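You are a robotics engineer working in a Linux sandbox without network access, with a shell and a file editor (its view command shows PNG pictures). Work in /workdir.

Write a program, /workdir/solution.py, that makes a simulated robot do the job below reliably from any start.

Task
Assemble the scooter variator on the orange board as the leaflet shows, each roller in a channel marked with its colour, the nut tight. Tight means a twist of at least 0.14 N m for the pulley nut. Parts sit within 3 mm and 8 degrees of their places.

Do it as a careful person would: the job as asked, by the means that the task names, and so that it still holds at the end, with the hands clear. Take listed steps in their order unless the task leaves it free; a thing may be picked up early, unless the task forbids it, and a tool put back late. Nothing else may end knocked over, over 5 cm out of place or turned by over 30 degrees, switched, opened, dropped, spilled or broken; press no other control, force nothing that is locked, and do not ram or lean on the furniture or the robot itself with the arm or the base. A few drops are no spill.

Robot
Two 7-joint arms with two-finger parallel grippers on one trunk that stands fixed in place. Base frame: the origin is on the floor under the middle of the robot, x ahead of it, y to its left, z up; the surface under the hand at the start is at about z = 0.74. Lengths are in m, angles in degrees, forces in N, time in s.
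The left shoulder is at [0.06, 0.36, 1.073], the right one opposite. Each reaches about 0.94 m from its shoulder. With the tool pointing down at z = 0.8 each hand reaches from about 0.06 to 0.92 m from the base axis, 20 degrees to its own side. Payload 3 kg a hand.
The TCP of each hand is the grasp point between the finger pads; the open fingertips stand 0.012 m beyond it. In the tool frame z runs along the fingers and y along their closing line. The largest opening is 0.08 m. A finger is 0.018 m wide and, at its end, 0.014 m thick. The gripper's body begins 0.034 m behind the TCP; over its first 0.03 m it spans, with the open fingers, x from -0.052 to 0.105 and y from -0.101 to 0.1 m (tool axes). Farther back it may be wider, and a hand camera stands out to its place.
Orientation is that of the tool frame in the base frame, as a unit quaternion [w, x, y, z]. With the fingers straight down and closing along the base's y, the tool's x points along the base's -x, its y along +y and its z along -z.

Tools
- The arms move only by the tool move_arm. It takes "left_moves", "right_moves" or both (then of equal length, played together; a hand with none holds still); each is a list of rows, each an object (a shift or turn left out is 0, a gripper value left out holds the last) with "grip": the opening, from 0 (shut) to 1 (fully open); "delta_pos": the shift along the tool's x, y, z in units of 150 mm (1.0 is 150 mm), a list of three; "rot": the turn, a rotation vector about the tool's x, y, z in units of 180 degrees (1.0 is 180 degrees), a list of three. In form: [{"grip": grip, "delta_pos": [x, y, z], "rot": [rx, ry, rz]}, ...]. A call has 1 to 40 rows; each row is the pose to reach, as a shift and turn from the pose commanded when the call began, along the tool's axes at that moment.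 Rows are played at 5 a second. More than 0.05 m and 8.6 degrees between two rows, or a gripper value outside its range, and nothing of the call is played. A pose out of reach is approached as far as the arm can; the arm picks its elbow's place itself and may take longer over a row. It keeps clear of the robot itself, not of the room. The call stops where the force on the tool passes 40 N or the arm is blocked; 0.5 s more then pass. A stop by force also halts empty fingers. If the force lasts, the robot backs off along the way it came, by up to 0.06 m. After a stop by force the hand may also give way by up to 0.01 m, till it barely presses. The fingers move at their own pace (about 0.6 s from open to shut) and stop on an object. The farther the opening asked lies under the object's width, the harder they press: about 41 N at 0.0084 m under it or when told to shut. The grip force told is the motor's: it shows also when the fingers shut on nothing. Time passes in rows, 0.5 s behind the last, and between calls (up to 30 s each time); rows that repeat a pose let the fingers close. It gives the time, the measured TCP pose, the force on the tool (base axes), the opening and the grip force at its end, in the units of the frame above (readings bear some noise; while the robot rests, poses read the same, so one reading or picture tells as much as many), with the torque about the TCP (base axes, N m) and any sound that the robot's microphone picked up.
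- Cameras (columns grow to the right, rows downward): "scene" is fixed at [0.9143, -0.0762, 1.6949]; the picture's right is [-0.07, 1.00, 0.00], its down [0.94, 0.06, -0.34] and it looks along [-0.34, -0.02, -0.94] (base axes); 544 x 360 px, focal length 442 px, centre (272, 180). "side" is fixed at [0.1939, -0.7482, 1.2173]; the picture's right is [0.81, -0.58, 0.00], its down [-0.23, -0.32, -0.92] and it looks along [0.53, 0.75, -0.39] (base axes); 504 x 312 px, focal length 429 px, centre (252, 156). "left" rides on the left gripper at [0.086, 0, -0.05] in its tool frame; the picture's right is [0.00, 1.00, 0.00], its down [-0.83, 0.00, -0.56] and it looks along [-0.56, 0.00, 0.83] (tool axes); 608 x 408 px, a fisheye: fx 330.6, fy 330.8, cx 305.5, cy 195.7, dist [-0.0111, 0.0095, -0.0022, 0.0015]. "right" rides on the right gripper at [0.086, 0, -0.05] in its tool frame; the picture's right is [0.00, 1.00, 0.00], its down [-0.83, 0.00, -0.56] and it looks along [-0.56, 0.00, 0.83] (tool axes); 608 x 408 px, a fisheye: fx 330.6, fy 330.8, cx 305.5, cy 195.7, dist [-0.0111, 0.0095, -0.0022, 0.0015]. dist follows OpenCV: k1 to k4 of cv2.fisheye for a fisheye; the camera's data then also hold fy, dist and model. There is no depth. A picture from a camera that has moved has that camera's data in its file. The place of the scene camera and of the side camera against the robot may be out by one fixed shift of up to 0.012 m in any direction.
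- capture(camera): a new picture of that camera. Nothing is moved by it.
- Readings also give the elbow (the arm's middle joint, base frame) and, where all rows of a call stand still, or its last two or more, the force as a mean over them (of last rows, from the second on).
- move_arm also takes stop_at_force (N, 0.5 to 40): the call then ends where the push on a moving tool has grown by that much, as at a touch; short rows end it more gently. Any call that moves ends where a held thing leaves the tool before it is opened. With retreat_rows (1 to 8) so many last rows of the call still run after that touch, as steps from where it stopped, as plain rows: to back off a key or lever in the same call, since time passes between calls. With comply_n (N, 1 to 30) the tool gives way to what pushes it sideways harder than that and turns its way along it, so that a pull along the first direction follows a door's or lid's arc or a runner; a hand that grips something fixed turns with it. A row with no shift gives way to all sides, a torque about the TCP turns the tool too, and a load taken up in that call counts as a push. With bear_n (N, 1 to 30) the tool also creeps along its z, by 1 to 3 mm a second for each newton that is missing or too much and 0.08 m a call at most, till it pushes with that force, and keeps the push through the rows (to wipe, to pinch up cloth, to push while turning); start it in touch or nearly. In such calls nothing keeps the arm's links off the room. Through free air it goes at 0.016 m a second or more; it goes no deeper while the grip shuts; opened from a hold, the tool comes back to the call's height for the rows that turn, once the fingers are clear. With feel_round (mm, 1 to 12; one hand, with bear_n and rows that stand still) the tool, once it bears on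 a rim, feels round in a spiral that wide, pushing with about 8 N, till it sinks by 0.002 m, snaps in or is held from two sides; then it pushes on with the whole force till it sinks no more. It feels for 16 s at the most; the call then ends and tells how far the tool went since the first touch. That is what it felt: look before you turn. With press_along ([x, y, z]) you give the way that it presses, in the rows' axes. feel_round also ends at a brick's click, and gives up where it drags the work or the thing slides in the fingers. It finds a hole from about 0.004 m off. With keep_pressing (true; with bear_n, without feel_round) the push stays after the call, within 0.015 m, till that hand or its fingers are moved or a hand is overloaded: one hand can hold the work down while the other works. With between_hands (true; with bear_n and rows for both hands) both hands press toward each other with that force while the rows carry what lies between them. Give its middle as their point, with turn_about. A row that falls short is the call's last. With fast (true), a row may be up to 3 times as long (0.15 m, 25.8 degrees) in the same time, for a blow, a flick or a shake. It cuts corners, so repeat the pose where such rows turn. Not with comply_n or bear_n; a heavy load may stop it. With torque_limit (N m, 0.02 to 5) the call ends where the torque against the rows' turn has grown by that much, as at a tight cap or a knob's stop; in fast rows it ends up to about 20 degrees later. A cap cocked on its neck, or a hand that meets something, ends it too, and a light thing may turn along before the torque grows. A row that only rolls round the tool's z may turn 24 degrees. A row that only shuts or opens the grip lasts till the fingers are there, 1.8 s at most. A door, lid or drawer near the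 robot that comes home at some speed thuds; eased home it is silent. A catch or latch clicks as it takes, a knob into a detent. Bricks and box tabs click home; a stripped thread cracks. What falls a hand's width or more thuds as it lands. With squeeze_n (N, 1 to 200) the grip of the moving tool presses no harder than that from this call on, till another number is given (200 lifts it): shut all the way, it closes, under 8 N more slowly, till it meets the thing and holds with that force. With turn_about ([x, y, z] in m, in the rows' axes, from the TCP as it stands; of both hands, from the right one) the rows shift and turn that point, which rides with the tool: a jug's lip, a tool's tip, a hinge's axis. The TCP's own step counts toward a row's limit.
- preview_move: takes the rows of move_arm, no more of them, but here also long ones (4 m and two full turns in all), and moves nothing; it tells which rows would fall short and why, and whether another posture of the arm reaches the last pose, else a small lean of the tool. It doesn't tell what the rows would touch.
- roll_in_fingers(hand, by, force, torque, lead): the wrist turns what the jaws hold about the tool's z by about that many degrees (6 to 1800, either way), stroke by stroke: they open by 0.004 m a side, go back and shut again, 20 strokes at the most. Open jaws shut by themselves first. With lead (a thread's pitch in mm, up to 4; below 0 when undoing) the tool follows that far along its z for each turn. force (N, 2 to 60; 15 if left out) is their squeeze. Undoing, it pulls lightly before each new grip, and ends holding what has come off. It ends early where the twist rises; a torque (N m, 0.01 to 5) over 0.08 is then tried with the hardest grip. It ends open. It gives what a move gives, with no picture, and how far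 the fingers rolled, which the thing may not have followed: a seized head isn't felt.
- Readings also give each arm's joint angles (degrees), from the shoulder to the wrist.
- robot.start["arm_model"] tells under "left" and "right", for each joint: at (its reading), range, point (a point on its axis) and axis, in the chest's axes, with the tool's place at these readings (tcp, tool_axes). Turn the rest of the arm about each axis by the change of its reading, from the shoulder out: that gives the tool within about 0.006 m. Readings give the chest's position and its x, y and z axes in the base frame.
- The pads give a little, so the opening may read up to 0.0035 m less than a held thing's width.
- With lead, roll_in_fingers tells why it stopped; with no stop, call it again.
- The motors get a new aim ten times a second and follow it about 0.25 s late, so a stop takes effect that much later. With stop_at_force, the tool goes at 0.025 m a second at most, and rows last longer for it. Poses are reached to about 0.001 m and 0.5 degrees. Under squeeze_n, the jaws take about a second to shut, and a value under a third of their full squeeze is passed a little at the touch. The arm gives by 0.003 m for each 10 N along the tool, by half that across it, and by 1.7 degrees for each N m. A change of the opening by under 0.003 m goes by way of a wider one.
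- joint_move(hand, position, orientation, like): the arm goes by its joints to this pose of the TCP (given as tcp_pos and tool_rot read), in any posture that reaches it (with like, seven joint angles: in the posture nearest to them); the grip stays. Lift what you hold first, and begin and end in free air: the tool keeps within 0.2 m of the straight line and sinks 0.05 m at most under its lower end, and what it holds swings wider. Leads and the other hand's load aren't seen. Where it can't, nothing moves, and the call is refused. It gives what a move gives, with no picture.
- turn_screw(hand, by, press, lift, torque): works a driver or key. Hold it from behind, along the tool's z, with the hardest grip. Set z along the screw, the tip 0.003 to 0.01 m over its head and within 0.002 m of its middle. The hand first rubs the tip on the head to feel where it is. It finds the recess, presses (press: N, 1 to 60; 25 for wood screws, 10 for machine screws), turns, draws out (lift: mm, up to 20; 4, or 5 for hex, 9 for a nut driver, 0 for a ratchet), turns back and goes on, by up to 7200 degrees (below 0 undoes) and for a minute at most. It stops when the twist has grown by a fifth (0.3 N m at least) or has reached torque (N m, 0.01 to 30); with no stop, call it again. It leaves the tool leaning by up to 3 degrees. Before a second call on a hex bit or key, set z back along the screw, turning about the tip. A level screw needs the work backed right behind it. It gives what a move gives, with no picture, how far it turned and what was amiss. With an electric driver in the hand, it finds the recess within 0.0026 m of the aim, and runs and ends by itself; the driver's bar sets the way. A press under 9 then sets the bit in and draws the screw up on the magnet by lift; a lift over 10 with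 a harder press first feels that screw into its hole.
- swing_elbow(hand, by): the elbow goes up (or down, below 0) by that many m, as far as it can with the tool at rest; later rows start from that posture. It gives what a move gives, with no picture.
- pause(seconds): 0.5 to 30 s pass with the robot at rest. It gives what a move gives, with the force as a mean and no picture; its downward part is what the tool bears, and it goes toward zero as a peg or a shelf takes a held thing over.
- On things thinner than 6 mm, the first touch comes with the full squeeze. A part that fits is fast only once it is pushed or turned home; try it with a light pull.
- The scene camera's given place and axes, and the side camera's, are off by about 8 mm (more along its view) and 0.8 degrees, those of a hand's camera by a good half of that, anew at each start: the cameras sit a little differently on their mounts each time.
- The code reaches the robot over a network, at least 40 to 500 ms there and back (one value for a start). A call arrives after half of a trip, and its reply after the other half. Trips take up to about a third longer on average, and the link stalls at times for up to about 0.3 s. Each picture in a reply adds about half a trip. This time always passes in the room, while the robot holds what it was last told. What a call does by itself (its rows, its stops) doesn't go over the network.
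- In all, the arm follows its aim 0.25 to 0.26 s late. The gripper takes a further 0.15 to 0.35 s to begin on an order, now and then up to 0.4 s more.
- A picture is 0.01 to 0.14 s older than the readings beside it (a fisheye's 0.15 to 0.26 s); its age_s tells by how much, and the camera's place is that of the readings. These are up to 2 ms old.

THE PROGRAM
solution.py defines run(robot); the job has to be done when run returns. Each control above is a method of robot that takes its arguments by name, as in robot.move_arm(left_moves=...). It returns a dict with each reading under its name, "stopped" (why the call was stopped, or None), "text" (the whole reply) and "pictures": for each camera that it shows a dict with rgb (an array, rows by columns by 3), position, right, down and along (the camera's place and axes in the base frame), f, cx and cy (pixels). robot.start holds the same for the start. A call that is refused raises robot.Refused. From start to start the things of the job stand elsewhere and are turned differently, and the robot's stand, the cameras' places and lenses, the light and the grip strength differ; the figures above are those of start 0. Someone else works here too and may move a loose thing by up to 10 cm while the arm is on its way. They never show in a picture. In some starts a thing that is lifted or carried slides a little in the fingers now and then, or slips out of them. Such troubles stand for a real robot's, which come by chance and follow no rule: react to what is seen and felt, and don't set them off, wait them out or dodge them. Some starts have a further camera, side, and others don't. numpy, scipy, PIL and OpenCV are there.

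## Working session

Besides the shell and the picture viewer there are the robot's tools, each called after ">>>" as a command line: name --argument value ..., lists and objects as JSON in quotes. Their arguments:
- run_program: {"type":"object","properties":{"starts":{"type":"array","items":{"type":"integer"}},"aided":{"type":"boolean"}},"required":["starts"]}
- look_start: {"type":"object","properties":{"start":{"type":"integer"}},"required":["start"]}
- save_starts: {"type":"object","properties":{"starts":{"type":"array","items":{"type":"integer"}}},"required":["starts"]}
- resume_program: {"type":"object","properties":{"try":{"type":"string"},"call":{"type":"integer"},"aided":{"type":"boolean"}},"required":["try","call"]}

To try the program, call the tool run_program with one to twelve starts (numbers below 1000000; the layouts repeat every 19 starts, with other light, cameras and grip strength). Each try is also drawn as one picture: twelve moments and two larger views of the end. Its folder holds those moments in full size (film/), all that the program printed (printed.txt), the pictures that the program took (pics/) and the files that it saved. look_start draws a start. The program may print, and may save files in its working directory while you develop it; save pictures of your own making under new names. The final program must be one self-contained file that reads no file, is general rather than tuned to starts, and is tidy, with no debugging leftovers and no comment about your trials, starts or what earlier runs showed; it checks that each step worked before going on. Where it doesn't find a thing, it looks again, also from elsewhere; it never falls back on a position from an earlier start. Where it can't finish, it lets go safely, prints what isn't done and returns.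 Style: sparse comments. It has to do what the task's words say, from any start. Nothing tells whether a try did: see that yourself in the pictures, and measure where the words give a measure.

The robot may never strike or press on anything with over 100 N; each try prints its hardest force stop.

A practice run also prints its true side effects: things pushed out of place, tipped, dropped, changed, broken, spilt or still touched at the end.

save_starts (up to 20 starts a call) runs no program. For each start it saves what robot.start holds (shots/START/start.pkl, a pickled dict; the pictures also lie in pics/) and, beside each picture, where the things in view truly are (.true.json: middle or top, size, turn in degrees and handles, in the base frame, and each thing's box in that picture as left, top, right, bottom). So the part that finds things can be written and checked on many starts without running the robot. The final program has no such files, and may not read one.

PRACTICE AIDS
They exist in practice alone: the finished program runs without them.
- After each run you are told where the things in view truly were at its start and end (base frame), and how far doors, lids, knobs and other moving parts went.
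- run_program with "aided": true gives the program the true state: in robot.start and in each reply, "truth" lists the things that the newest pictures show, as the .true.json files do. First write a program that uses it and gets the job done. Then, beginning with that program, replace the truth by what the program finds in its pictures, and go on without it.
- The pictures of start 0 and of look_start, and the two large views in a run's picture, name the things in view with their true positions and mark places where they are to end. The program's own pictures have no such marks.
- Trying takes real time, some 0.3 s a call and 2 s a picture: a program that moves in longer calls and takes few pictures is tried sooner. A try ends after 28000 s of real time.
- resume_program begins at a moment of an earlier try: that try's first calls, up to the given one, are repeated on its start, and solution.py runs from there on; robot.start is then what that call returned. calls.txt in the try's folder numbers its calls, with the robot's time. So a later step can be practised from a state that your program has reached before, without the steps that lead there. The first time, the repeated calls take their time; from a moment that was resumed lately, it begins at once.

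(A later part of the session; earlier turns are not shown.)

>>> run_program --starts '[123,125,130,134,135,136,137,139]' --aided true

```text
start 123: the program ran to its end; ended at 2522 s after 1081 calls; force stops 0; side effects: none; picture: runs/027_start123/film.png
truly, at the start (base frame, m): variator pulley middle [0.553, 0.027, 0.802], turned -177.0 degrees; yellow roller middle [0.611, 0.24, 0.763], turned -180.0 degrees; blue roller middle [0.681, 0.24, 0.763], turned -180.0 degrees; yellow roller middle [0.611, 0.182, 0.763], turned -180.0 degrees; blue roller middle [0.681, 0.182, 0.763], turned -180.0 degrees; yellow roller middle [0.611, 0.124, 0.763], turned -180.0 degrees; blue roller middle [0.681, 0.124, 0.763], turned -180.0 degrees; slide guide middle [0.729, 0.191, 0.759], turned -8.0 degrees; slide guide middle [0.789, 0.238, 0.759], turned 36.0 degrees; slide guide middle [0.555, 0.269, 0.759], turned 36.0 degrees; drive sleeve middle [0.513, -0.28, 0.752], turned 88.0 degrees; ramp plate middle [0.739, -0.087, 0.758], turned -148.0 degrees; thick washer middle [0.595, -0.195, 0.762], turned -90.0 degrees; pulley nut middle [0.665, -0.351, 0.745], turned -41.0 degrees; orange job board middle [0.68, -0.005, 0.753], turned -90.0 degrees
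truly, at the end (base frame, m): variator pulley middle [0.553, 0.027, 0.802], turned -177.0 degrees; yellow roller middle [0.57, 0.0, 0.812], turned 111.0 degrees; blue roller middle [0.584, 0.029, 0.813], turned -177.0 degrees; yellow roller middle [0.566, 0.054, 0.812], turned -112.0 degrees; blue roller middle [0.538, -0.001, 0.811], turned -120.0 degrees; yellow roller middle [0.521, 0.026, 0.81], turned -177.0 degrees; blue roller middle [0.536, 0.053, 0.811], turned 113.0 degrees; slide guide middle [0.596, 0.004, 0.832], turned -27.0 degrees; slide guide middle [0.511, 0.0, 0.829], turned -148.0 degrees; slide guide middle [0.55, 0.078, 0.83], turned 92.0 degrees; drive sleeve middle [0.553, 0.027, 0.802], turned 131.0 degrees; ramp plate middle [0.619, -0.024, 0.808], turned -152.0 degrees; thick washer middle [0.595, -0.195, 0.762], turned -90.0 degrees; pulley nut middle [0.665, -0.351, 0.745], turned -41.0 degrees; spark plug carton middle [0.565, -0.53, 0.751], turned -90.0 degrees; green flat box left front ear middle [0.401, -0.639, 0.741], turned to -0.0 degrees (shut 90.0, open 0.0)
truly, parts that move: green flat box left front ear turns from 90 (shut) to 0 (open) degrees: -0 at the start, -0 to -0 on the way, -0 at the end
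the blue roller slipped out of the fingers; trying again
the blue roller slipped out of the fingers; trying again
the slide guide slipped out of the fingers; trying again
the slide guide isn't where it was; trying again
the ramp plate slipped out of the fingers; trying again
not finished (DEV CAP); not fitted: {'ramp plate': 1, 'washer': 1, 'nut': 1}

start 125: the program ran to its end; ended at 1364 s after 525 calls; force stops 0; side effects: none; picture: runs/027_start125/film.png
truly, at the start (base frame, m): variator pulley middle [0.731, 0.095, 0.804], turned -89.0 degrees; yellow roller middle [0.658, 0.339, 0.763], turned -179.0 degrees; blue roller middle [0.728, 0.34, 0.763], turned -179.0 degrees; yellow roller middle [0.659, 0.281, 0.763], turned -179.0 degrees; blue roller middle [0.729, 0.282, 0.763], turned -179.0 degrees; yellow roller middle [0.66, 0.223, 0.763], turned -179.0 degrees; blue roller middle [0.73, 0.224, 0.763], turned -179.0 degrees; slide guide middle [0.676, 0.184, 0.759], turned 146.0 degrees; slide guide middle [0.814, 0.198, 0.759], turned -170.0 degrees; slide guide middle [0.787, -0.083, 0.759], turned 164.0 degrees; drive sleeve middle [0.595, 0.244, 0.774], turned -18.0 degrees; ramp plate middle [0.684, -0.206, 0.757], turned 98.0 degrees; thick washer middle [0.648, -0.096, 0.762], turned -89.0 degrees; pulley nut middle [0.618, 0.127, 0.757], turned -108.0 degrees; spark plug carton middle [0.615, -0.43, 0.751], turned -90.0 degrees; brake pad carton middle [0.685, -0.43, 0.751], turned -90.0 degrees
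truly, at the end (base frame, m): variator pulley middle [0.731, 0.094, 0.804], turned -89.0 degrees; yellow roller middle [0.704, 0.109, 0.813], turned 151.0 degrees; blue roller middle [0.728, 0.34, 0.763], turned -179.0 degrees; yellow roller middle [0.731, 0.064, 0.814], turned -89.0 degrees; blue roller middle [0.755, 0.078, 0.818], turned -18.0 degrees; yellow roller middle [0.758, 0.11, 0.814], turned -149.0 degrees; blue roller middle [0.73, 0.224, 0.763], turned -179.0 degrees; slide guide middle [0.676, 0.184, 0.759], turned 146.0 degrees; slide guide middle [0.814, 0.198, 0.759], turned -170.0 degrees; slide guide middle [0.787, -0.083, 0.759], turned 164.0 degrees; drive sleeve middle [0.595, 0.244, 0.774], turned -18.0 degrees; ramp plate middle [0.684, -0.207, 0.757], turned 98.0 degrees; thick washer middle [0.648, -0.096, 0.762], turned -89.0 degrees; pulley nut middle [0.618, 0.127, 0.757], turned -108.0 degrees; green flat box left front ear middle [0.451, -0.539, 0.741], turned to -0.0 degrees (shut 90.0, open 0.0); green flat box left side middle [0.559, -0.539, 0.741], turned to 0.0 degrees (shut 90.0, open 0.0)
truly, parts that move: green flat box left front ear turns from 90 (shut) to 0 (open) degrees: -0 at the start, -0 to -0 on the way, -0 at the end; green flat box left side turns from 90 (shut) to 0 (open) degrees: 0 at the start, 0 to 0 on the way, 0 at the end
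the blue roller slipped out of the fingers; trying again
the left arm was stopped: stopped in row 2 (left hand): the held thing left the tool; the commanded pose is now the measured one; trying again
the blue roller slipped out of the fingers; trying again
the left arm was stopped: stopped in row 2 (left hand): the held thing left the tool; the commanded pose is now the measured one; trying again
the blue roller slipped out of the fingers; trying again
the fingers met something beside the blue roller; trying again
the left arm was stopped: stopped in row 2 (left hand): the held thing left the tool; the commanded pose is now the measured one; trying again
the blue roller slipped out of the fingers; trying again
the left arm was stopped: stopped in row 2 (left hand): the held thing left the tool; the commanded pose is now the measured one; trying again
the blue roller slipped out of the fingers; trying again
the left arm was stopped: stopped in row 2 (left hand): the held thing left the tool; the commanded pose is now the measured one; trying again
the blue roller slipped out of the fingers; trying again
the left arm was stopped: stopped in row 2 (left hand): the held thing left the tool; the commanded pose is now the measured one; trying again
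the blue roller slipped out of the fingers; trying again
the blue roller slipped out of the fingers; trying again
the left arm was stopped: stopped in row 2 (left hand): the held thing left the tool; the commanded pose is now the measured one; trying again
not finished (DEV CAP); not fitted: {'blue roller': 3, 'drive sleeve': 1, 'slide guide': 3, 'ramp plate': 1, 'washer': 1, 'nut': 1}

start 130: the program ran to its end; ended at 2277 s after 918 calls; force stops 0; side effects: none; picture: runs/027_start130/film.png
truly, at the start (base frame, m): variator pulley middle [0.546, 0.108, 0.799], turned -85.0 degrees; yellow roller middle [0.661, 0.29, 0.763], turned 180.0 degrees; blue roller middle [0.731, 0.29, 0.763], turned 180.0 degrees; yellow roller middle [0.661, 0.232, 0.763], turned 180.0 degrees; blue roller middle [0.731, 0.232, 0.763], turned 180.0 degrees; yellow roller middle [0.661, 0.174, 0.763], turned 180.0 degrees; blue roller middle [0.731, 0.174, 0.763], turned 180.0 degrees; slide guide middle [0.641, 0.344, 0.747], turned -173.0 degrees; slide guide middle [0.722, 0.099, 0.759], turned 137.0 degrees; slide guide middle [0.68, 0.075, 0.759], turned -160.0 degrees; drive sleeve middle [0.895, 0.11, 0.752], turned -90.0 degrees; ramp plate middle [0.749, -0.026, 0.758], turned -179.0 degrees; thick washer middle [0.645, -0.145, 0.762], turned -90.0 degrees; pulley nut middle [0.6, -0.045, 0.757], turned 168.0 degrees; orange job board middle [0.73, 0.045, 0.753], turned -90.0 degrees
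truly, at the end (base frame, m): variator pulley middle [0.547, 0.108, 0.799], turned -85.0 degrees; yellow roller middle [0.548, 0.076, 0.808], turned -56.0 degrees; blue roller middle [0.52, 0.09, 0.805], turned -112.0 degrees; yellow roller middle [0.518, 0.121, 0.804], turned 126.0 degrees; blue roller middle [0.543, 0.138, 0.807], turned 64.0 degrees; yellow roller middle [0.571, 0.126, 0.811], turned -112.0 degrees; blue roller middle [0.574, 0.095, 0.811], turned -1.0 degrees; slide guide middle [0.493, 0.103, 0.82], turned -175.0 degrees; slide guide middle [0.566, 0.154, 0.829], turned 65.0 degrees; slide guide middle [0.573, 0.065, 0.829], turned -55.0 degrees; drive sleeve middle [0.547, 0.108, 0.798], turned -127.0 degrees; ramp plate middle [0.544, 0.107, 0.826], turned -84.0 degrees; thick washer middle [0.635, -0.118, 0.753], turned -72.0 degrees; pulley nut middle [0.531, -0.101, 0.745], turned 44.0 degrees; green flat box left front ear middle [0.451, -0.589, 0.741], turned to -0.0 degrees (shut 90.0, open 0.0); spark plug carton middle [0.615, -0.48, 0.751], turned -90.0 degrees
truly, parts that move: green flat box left front ear turns from 90 (shut) to 0 (open) degrees: -0 at the start, -0 to -0 on the way, -0 at the end
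the blue roller slipped out of the fingers; trying again
the blue roller slipped out of the fingers; trying again
the slide guide slipped out of the fingers; trying again
the slide guide slipped out of the fingers; trying again
the washer slipped out of the fingers; trying again
the washer lies where there is no room to grip it; trying again
the washer lies where there is no room to grip it; trying again
the washer lies where there is no room to grip it; trying again
the washer lies where there is no room to grip it; trying again
the washer lies where there is no room to grip it; trying again
the washer lies where there is no room to grip it; trying again
the washer lies where there is no room to grip it; trying again
the washer lies where there is no room to grip it; trying again
the washer lies where there is no room to grip it; trying again
the washer lies where there is no room to grip it; trying again
the washer lies where there is no room to grip it; trying again
not finished (DEV CAP); not fitted: {'washer': 1, 'nut': 1}

start 134: the program ran to its end; ended at 2386 s after 1146 calls; force stops 0; side effects: none; picture: runs/027_start134/film.png
truly, at the start (base frame, m): variator pulley middle [0.731, -0.062, 0.804], turned 47.0 degrees; yellow roller middle [0.611, 0.189, 0.763], turned -178.0 degrees; blue roller middle [0.681, 0.191, 0.763], turned -178.0 degrees; yellow roller middle [0.613, 0.131, 0.763], turned -178.0 degrees; blue roller middle [0.683, 0.134, 0.763], turned -178.0 degrees; yellow roller middle [0.615, 0.073, 0.763], turned -178.0 degrees; blue roller middle [0.685, 0.076, 0.763], turned -178.0 degrees; slide guide middle [0.51, 0.16, 0.747], turned 63.0 degrees; slide guide middle [0.66, 0.283, 0.747], turned 51.0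 degrees; slide guide middle [0.649, 0.069, 0.759], turned 162.0 degrees; drive sleeve middle [0.588, -0.069, 0.774], turned -97.0 degrees; ramp plate middle [0.741, -0.227, 0.767], turned -88.0 degrees; thick washer middle [0.612, -0.246, 0.762], turned -88.0 degrees; pulley nut middle [0.543, -0.386, 0.745], turned -103.0 degrees; orange job board middle [0.69, -0.053, 0.753], turned -88.0 degrees; orange t-shirt middle [0.808, 0.348, 0.784]
truly, at the end (base frame, m): variator pulley middle [0.731, -0.062, 0.804], turned 47.0 degrees; yellow roller middle [0.7, -0.055, 0.814], turned 167.0 degrees; blue roller middle [0.722, -0.032, 0.814], turned -73.0 degrees; yellow roller middle [0.751, -0.039, 0.813], turned 48.0 degrees; blue roller middle [0.709, -0.085, 0.814], turned -133.0 degrees; yellow roller middle [0.74, -0.093, 0.813], turned 107.0 degrees; blue roller middle [0.761, -0.069, 0.814], turned -13.0 degrees; slide guide middle [0.769, -0.097, 0.831], turned -43.0 degrees; slide guide middle [0.742, -0.011, 0.831], turned 77.0 degrees; slide guide middle [0.682, -0.077, 0.831], turned -163.0 degrees; drive sleeve middle [0.731, -0.062, 0.803], turned -137.0 degrees; ramp plate middle [0.732, -0.062, 0.832], turned -72.0 degrees; thick washer middle [0.612, -0.246, 0.762], turned -88.0 degrees; pulley nut middle [0.543, -0.386, 0.745], turned -103.0 degrees; spark plug carton middle [0.565, -0.58, 0.751], turned -90.0 degrees; folded orange t-shirt middle [0.483, 0.691, 0.769], turned -89.0 degrees
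the yellow roller slipped out of the fingers; trying again
the blue roller slipped out of the fingers; trying again
the right arm was stopped: stopped in row 2 (right hand): the held thing left the tool; the commanded pose is now the measured one; trying again
the blue roller slipped out of the fingers; trying again
the right arm was stopped: stopped in row 2 (right hand): the held thing left the tool; the commanded pose is now the measured one; trying again
the blue roller slipped out of the fingers; trying again
the right arm was stopped: stopped in row 1 (right hand): the force on the tool changed by as much as was asked; the commanded pose now lies on the row's line, as far along as the tool got; trying again
the blue roller slipped out of the fingers; trying again
the right arm was stopped: stopped in row 2 (right hand): the held thing left the tool; the commanded pose is now the measured one; trying again
the blue roller slipped out of the fingers; trying again
the blue roller slipped out of the fingers; trying again
the blue roller slipped out of the fingers; trying again
the slide guide slipped out of the fingers; trying again
the slide guide slipped out of the fingers; trying again
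the slide guide slipped out of the fingers; trying again
not finished (DEV CAP); not fitted: {'washer': 1, 'nut': 1}

start 135: the program ran to its end; ended at 1734 s after 835 calls; force stops 0; side effects: none; picture: runs/027_start135/film.png
truly, at the start (base frame, m): variator pulley middle [0.648, 0.056, 0.804], turned 137.0 degrees; yellow roller middle [0.56, 0.29, 0.763], turned -180.0 degrees; blue roller middle [0.63, 0.29, 0.763], turned -180.0 degrees; yellow roller middle [0.56, 0.232, 0.763], turned -180.0 degrees; blue roller middle [0.63, 0.232, 0.763], turned -180.0 degrees; yellow roller middle [0.56, 0.174, 0.763], turned -180.0 degrees; blue roller middle [0.63, 0.174, 0.763], turned -180.0 degrees; slide guide middle [0.532, 0.134, 0.759], turned 9.0 degrees; slide guide middle [0.538, 0.353, 0.747], turned 89.0 degrees; slide guide middle [0.673, 0.174, 0.759], turned -56.0 degrees; drive sleeve middle [0.453, 0.178, 0.762], turned 116.0 degrees; ramp plate middle [0.675, -0.13, 0.767], turned -90.0 degrees; thick washer middle [0.545, -0.145, 0.762], turned -90.0 degrees; pulley nut middle [0.592, -0.127, 0.757], turned -88.0 degrees; orange job board middle [0.63, 0.045, 0.753], turned -90.0 degrees; brake pad carton middle [0.585, -0.48, 0.751], turned -90.0 degrees
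truly, at the end (base frame, m): variator pulley middle [0.648, 0.056, 0.804], turned 137.0 degrees; yellow roller middle [0.625, 0.078, 0.813], turned 137.0 degrees; blue roller middle [0.655, 0.086, 0.814], turned -103.0 degrees; yellow roller middle [0.642, 0.025, 0.814], turned -103.0 degrees; blue roller middle [0.67, 0.035, 0.813], turned -43.0 degrees; yellow roller middle [0.678, 0.066, 0.814], turned 17.0 degrees; blue roller middle [0.618, 0.047, 0.814], turned -163.0 degrees; slide guide middle [0.664, 0.007, 0.831], turned -73.0 degrees; slide guide middle [0.598, 0.068, 0.831], turned 167.0 degrees; slide guide middle [0.683, 0.094, 0.831], turned 47.0 degrees; drive sleeve middle [0.648, 0.056, 0.803], turned 58.0 degrees; ramp plate middle [0.648, 0.057, 0.832], turned 17.0 degrees; thick washer middle [0.648, 0.056, 0.84], turned -179.0 degrees; pulley nut middle [0.648, 0.056, 0.847], turned -26.0 degrees; spark plug carton middle [0.515, -0.48, 0.751], turned -90.0 degrees; green flat box left side middle [0.459, -0.589, 0.741], turned to 0.0 degrees (shut 90.0, open 0.0)
truly, parts that move: green flat box left side turns from 90 (shut) to 0 (open) degrees: 0 at the start, 0 to 0 on the way, 0 at the end
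the blue roller slipped out of the fingers; trying again
the blue roller slipped out of the fingers; trying again
the slide guide slipped out of the fingers; trying again
the washer slipped out of the fingers; trying again
there is no room to grip the washer; trying again
the washer isn't where it was; trying again
the variator is assembled and the nut is tight

start 136: the program ran to its end; ended at 1171 s after 542 calls; force stops 0; side effects: none; picture: runs/027_start136/film.png
truly, at the start (base frame, m): variator pulley middle [0.534, -0.104, 0.804], turned -18.0 degrees; yellow roller middle [0.56, 0.14, 0.763], turned -180.0 degrees; blue roller middle [0.63, 0.14, 0.763], turned -180.0 degrees; yellow roller middle [0.56, 0.082, 0.763], turned -180.0 degrees; blue roller middle [0.63, 0.082, 0.763], turned -180.0 degrees; yellow roller middle [0.56, 0.024, 0.763], turned -180.0 degrees; blue roller middle [0.63, 0.024, 0.763], turned -180.0 degrees; slide guide middle [0.472, 0.054, 0.747], turned 18.0 degrees; slide guide middle [0.486, 0.138, 0.747], turned 85.0 degrees; slide guide middle [0.753, -0.189, 0.759], turned -144.0 degrees; drive sleeve middle [0.675, -0.355, 0.774], turned 142.0 degrees; ramp plate middle [0.709, -0.085, 0.758], turned 76.0 degrees; thick washer middle [0.545, -0.295, 0.762], turned -90.0 degrees; pulley nut middle [0.542, -0.455, 0.745], turned 123.0 degrees; orange t-shirt middle [0.758, 0.298, 0.784]; orange job board middle [0.63, -0.105, 0.753], turned -90.0 degrees
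truly, at the end (base frame, m): variator pulley middle [0.534, -0.104, 0.804], turned -18.0 degrees; yellow roller middle [0.511, -0.125, 0.813], turned 41.0 degrees; blue roller middle [0.507, -0.092, 0.818], turned -109.0 degrees; yellow roller middle [0.529, -0.074, 0.813], turned 102.0 degrees; blue roller middle [0.541, -0.134, 0.814], turned -78.0 degrees; yellow roller middle [0.563, -0.113, 0.814], turned -17.0 degrees; blue roller middle [0.631, 0.024, 0.763], turned -180.0 degrees; slide guide middle [0.472, 0.054, 0.747], turned 18.0 degrees; slide guide middle [0.486, 0.138, 0.747], turned 85.0 degrees; slide guide middle [0.753, -0.189, 0.759], turned -144.0 degrees; drive sleeve middle [0.675, -0.355, 0.774], turned 142.0 degrees; ramp plate middle [0.709, -0.085, 0.758], turned 76.0 degrees; thick washer middle [0.545, -0.295, 0.762], turned -90.0 degrees; pulley nut middle [0.542, -0.455, 0.745], turned 123.0 degrees; folded orange t-shirt middle [0.433, 0.641, 0.769], turned -89.0 degrees; spark plug carton middle [0.515, -0.63, 0.751], turned -90.0 degrees
the blue roller slipped out of the fingers; trying again
the blue roller slipped out of the fingers; trying again
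the right arm was stopped: stopped in row 2 (right hand): the held thing left the tool; the commanded pose is now the measured one; trying again
the blue roller slipped out of the fingers; trying again
the right arm was stopped: stopped in row 2 (right hand): the held thing left the tool; the commanded pose is now the measured one; trying again
the blue roller slipped out of the fingers; trying again
the right arm was stopped: stopped in row 2 (right hand): the held thing left the tool; the commanded pose is now the measured one; trying again
the blue roller slipped out of the fingers; trying again
the right arm was stopped: stopped in row 2 (right hand): the held thing left the tool; the commanded pose is now the measured one; trying again
the blue roller slipped out of the fingers; trying again
the fingers met something beside the blue roller; trying again
the right arm was stopped: stopped in row 2 (right hand): the held thing left the tool; the commanded pose is now the measured one; trying again
the blue roller slipped out of the fingers; trying again
the right arm was stopped: stopped in row 2 (right hand): the held thing left the tool; the commanded pose is now the measured one; trying again
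the blue roller slipped out of the fingers; trying again
the right arm was stopped: stopped in row 2 (right hand): the held thing left the tool; the commanded pose is now the measured one; trying again
not finished (DEV CAP); not fitted: {'blue roller': 2, 'drive sleeve': 1, 'slide guide': 3, 'ramp plate': 1, 'washer': 1, 'nut': 1}

start 137: the program ran to its end; ended at 1146 s after 455 calls; force stops 0; side effects: none; picture: runs/027_start137/film.png
truly, at the start (base frame, m): variator pulley middle [0.743, 0.001, 0.804], turned 115.0 degrees; yellow roller middle [0.61, 0.29, 0.763], turned 180.0 degrees; blue roller middle [0.68, 0.29, 0.763], turned 180.0 degrees; yellow roller middle [0.61, 0.232, 0.763], turned 180.0 degrees; blue roller middle [0.68, 0.232, 0.763], turned 180.0 degrees; yellow roller middle [0.61, 0.174, 0.763], turned 180.0 degrees; blue roller middle [0.68, 0.174, 0.763], turned 180.0 degrees; slide guide middle [0.525, 0.087, 0.747], turned -130.0 degrees; slide guide middle [0.624, 0.104, 0.759], turned -149.0 degrees; slide guide middle [0.536, 0.317, 0.747], turned -89.0 degrees; drive sleeve middle [0.505, -0.18, 0.762], turned -157.0 degrees; ramp plate middle [0.732, -0.232, 0.758], turned 128.0 degrees; thick washer middle [0.595, -0.145, 0.762], turned -90.0 degrees; pulley nut middle [0.487, -0.09, 0.745], turned -107.0 degrees; orange job board middle [0.68, 0.045, 0.753], turned -90.0 degrees; variator leaflet middle [0.952, 0.063, 0.873], turned -88.0 degrees
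truly, at the end (base frame, m): variator pulley middle [0.744, 0.001, 0.804], turned 115.0 degrees; yellow roller middle [0.73, 0.028, 0.814], turned 115.0 degrees; blue roller middle [0.681, 0.29, 0.763], turned 180.0 degrees; yellow roller middle [0.726, -0.026, 0.813], turned 55.0 degrees; blue roller middle [0.681, 0.232, 0.763], turned 180.0 degrees; yellow roller middle [0.774, -0.002, 0.814], turned -5.0 degrees; blue roller middle [0.763, 0.023, 0.818], turned 122.0 degrees; slide guide middle [0.525, 0.087, 0.747], turned -130.0 degrees; slide guide middle [0.624, 0.104, 0.759], turned -149.0 degrees; slide guide middle [0.536, 0.317, 0.747], turned -89.0 degrees; drive sleeve middle [0.505, -0.18, 0.762], turned -157.0 degrees; ramp plate middle [0.732, -0.233, 0.758], turned 128.0 degrees; thick washer middle [0.595, -0.145, 0.762], turned -90.0 degrees; pulley nut middle [0.487, -0.09, 0.745], turned -107.0 degrees; spark plug carton middle [0.565, -0.48, 0.751], turned -90.0 degrees; green flat box left front ear middle [0.401, -0.589, 0.741], turned to -0.0 degrees (shut 90.0, open 0.0)
truly, parts that move: green flat box left front ear turns from 90 (shut) to 0 (open) degrees: -0 at the start, -0 to -0 on the way, -0 at the end
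the blue roller slipped out of the fingers; trying again
the left arm was stopped: stopped in row 2 (left hand): the held thing left the tool; the commanded pose is now the measured one; trying again
the blue roller slipped out of the fingers; trying again
the left arm was stopped: stopped in row 2 (left hand): the held thing left the tool; the commanded pose is now the measured one; trying again
the blue roller slipped out of the fingers; trying again
the left arm was stopped: stopped in row 2 (left hand): the held thing left the tool; the commanded pose is now the measured one; trying again
the blue roller slipped out of the fingers; trying again
the left arm was stopped: stopped in row 2 (left hand): the held thing left the tool; the commanded pose is now the measured one; trying again
the blue roller slipped out of the fingers; trying again
the left arm was stopped: stopped in row 2 (left hand): the held thing left the tool; the commanded pose is now the measured one; trying again
the blue roller slipped out of the fingers; trying again
the left arm was stopped: stopped in row 2 (left hand): the held thing left the tool; the commanded pose is now the measured one; trying again
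the blue roller slipped out of the fingers; trying again
the fingers met something beside the blue roller; trying again
the left arm was stopped: stopped in row 2 (left hand): the held thing left the tool; the commanded pose is now the measured one; trying again
the blue roller slipped out of the fingers; trying again
not finished (DEV CAP); not fitted: {'blue roller': 3, 'drive sleeve': 1, 'slide guide': 3, 'ramp plate': 1, 'washer': 1, 'nut': 1}

start 139: the program ran to its end; ended at 1455 s after 694 calls; force stops 0; side effects: none; picture: runs/027_start139/film.png
truly, at the start (base frame, m): variator pulley middle [0.741, -0.086, 0.804], turned -141.0 degrees; yellow roller middle [0.617, 0.199, 0.763], turned 179.0 degrees; blue roller middle [0.687, 0.198, 0.763], turned 179.0 degrees; yellow roller middle [0.617, 0.141, 0.763], turned 179.0 degrees; blue roller middle [0.687, 0.14, 0.763], turned 179.0 degrees; yellow roller middle [0.616, 0.083, 0.763], turned 179.0 degrees; blue roller middle [0.686, 0.082, 0.763], turned 179.0 degrees; slide guide middle [0.59, -0.007, 0.759], turned 90.0 degrees; slide guide middle [0.805, 0.233, 0.759], turned 65.0 degrees; slide guide middle [0.559, 0.034, 0.759], turned -109.0 degrees; drive sleeve middle [0.614, -0.381, 0.762], turned -86.0 degrees; ramp plate middle [0.736, -0.309, 0.758], turned -70.0 degrees; thick washer middle [0.597, -0.236, 0.762], turned -91.0 degrees; pulley nut middle [0.467, -0.265, 0.745], turned 88.0 degrees
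truly, at the end (base frame, m): variator pulley middle [0.741, -0.086, 0.804], turned -141.0 degrees; yellow roller middle [0.77, -0.097, 0.814], turned -21.0 degrees; blue roller middle [0.711, -0.075, 0.814], turned 159.0 degrees; yellow roller middle [0.717, -0.105, 0.813], turned -141.0 degrees; blue roller middle [0.765, -0.066, 0.814], turned 38.0 degrees; yellow roller middle [0.735, -0.056, 0.813], turned 99.0 degrees; blue roller middle [0.746, -0.116, 0.814], turned -81.0 degrees; slide guide middle [0.708, -0.046, 0.831], turned 130.0 degrees; slide guide middle [0.792, -0.078, 0.831], turned 9.0 degrees; slide guide middle [0.722, -0.134, 0.831], turned -111.0 degrees; drive sleeve middle [0.74, -0.086, 0.803], turned 27.0 degrees; ramp plate middle [0.741, -0.086, 0.832], turned -21.0 degrees; thick washer middle [0.741, -0.085, 0.84], turned -37.0 degrees; pulley nut middle [0.741, -0.086, 0.847], turned -6.0 degrees; spark plug carton middle [0.565, -0.58, 0.751], turned -90.0 degrees; folded orange t-shirt middle [0.483, 0.691, 0.769], turned -89.0 degrees
truly, parts that move: green flat box left side turns from 90 (shut) to 0 (open) degrees: 0 at the start, 0 to 0 on the way, 0 at the end
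the blue roller slipped out of the fingers; trying again
the blue roller slipped out of the fingers; trying again
the drive sleeve isn't where it was; trying again
the slide guide slipped out of the fingers; trying again
the ramp plate slipped out of the fingers; trying again
the variator is assembled and the nut is tight
```

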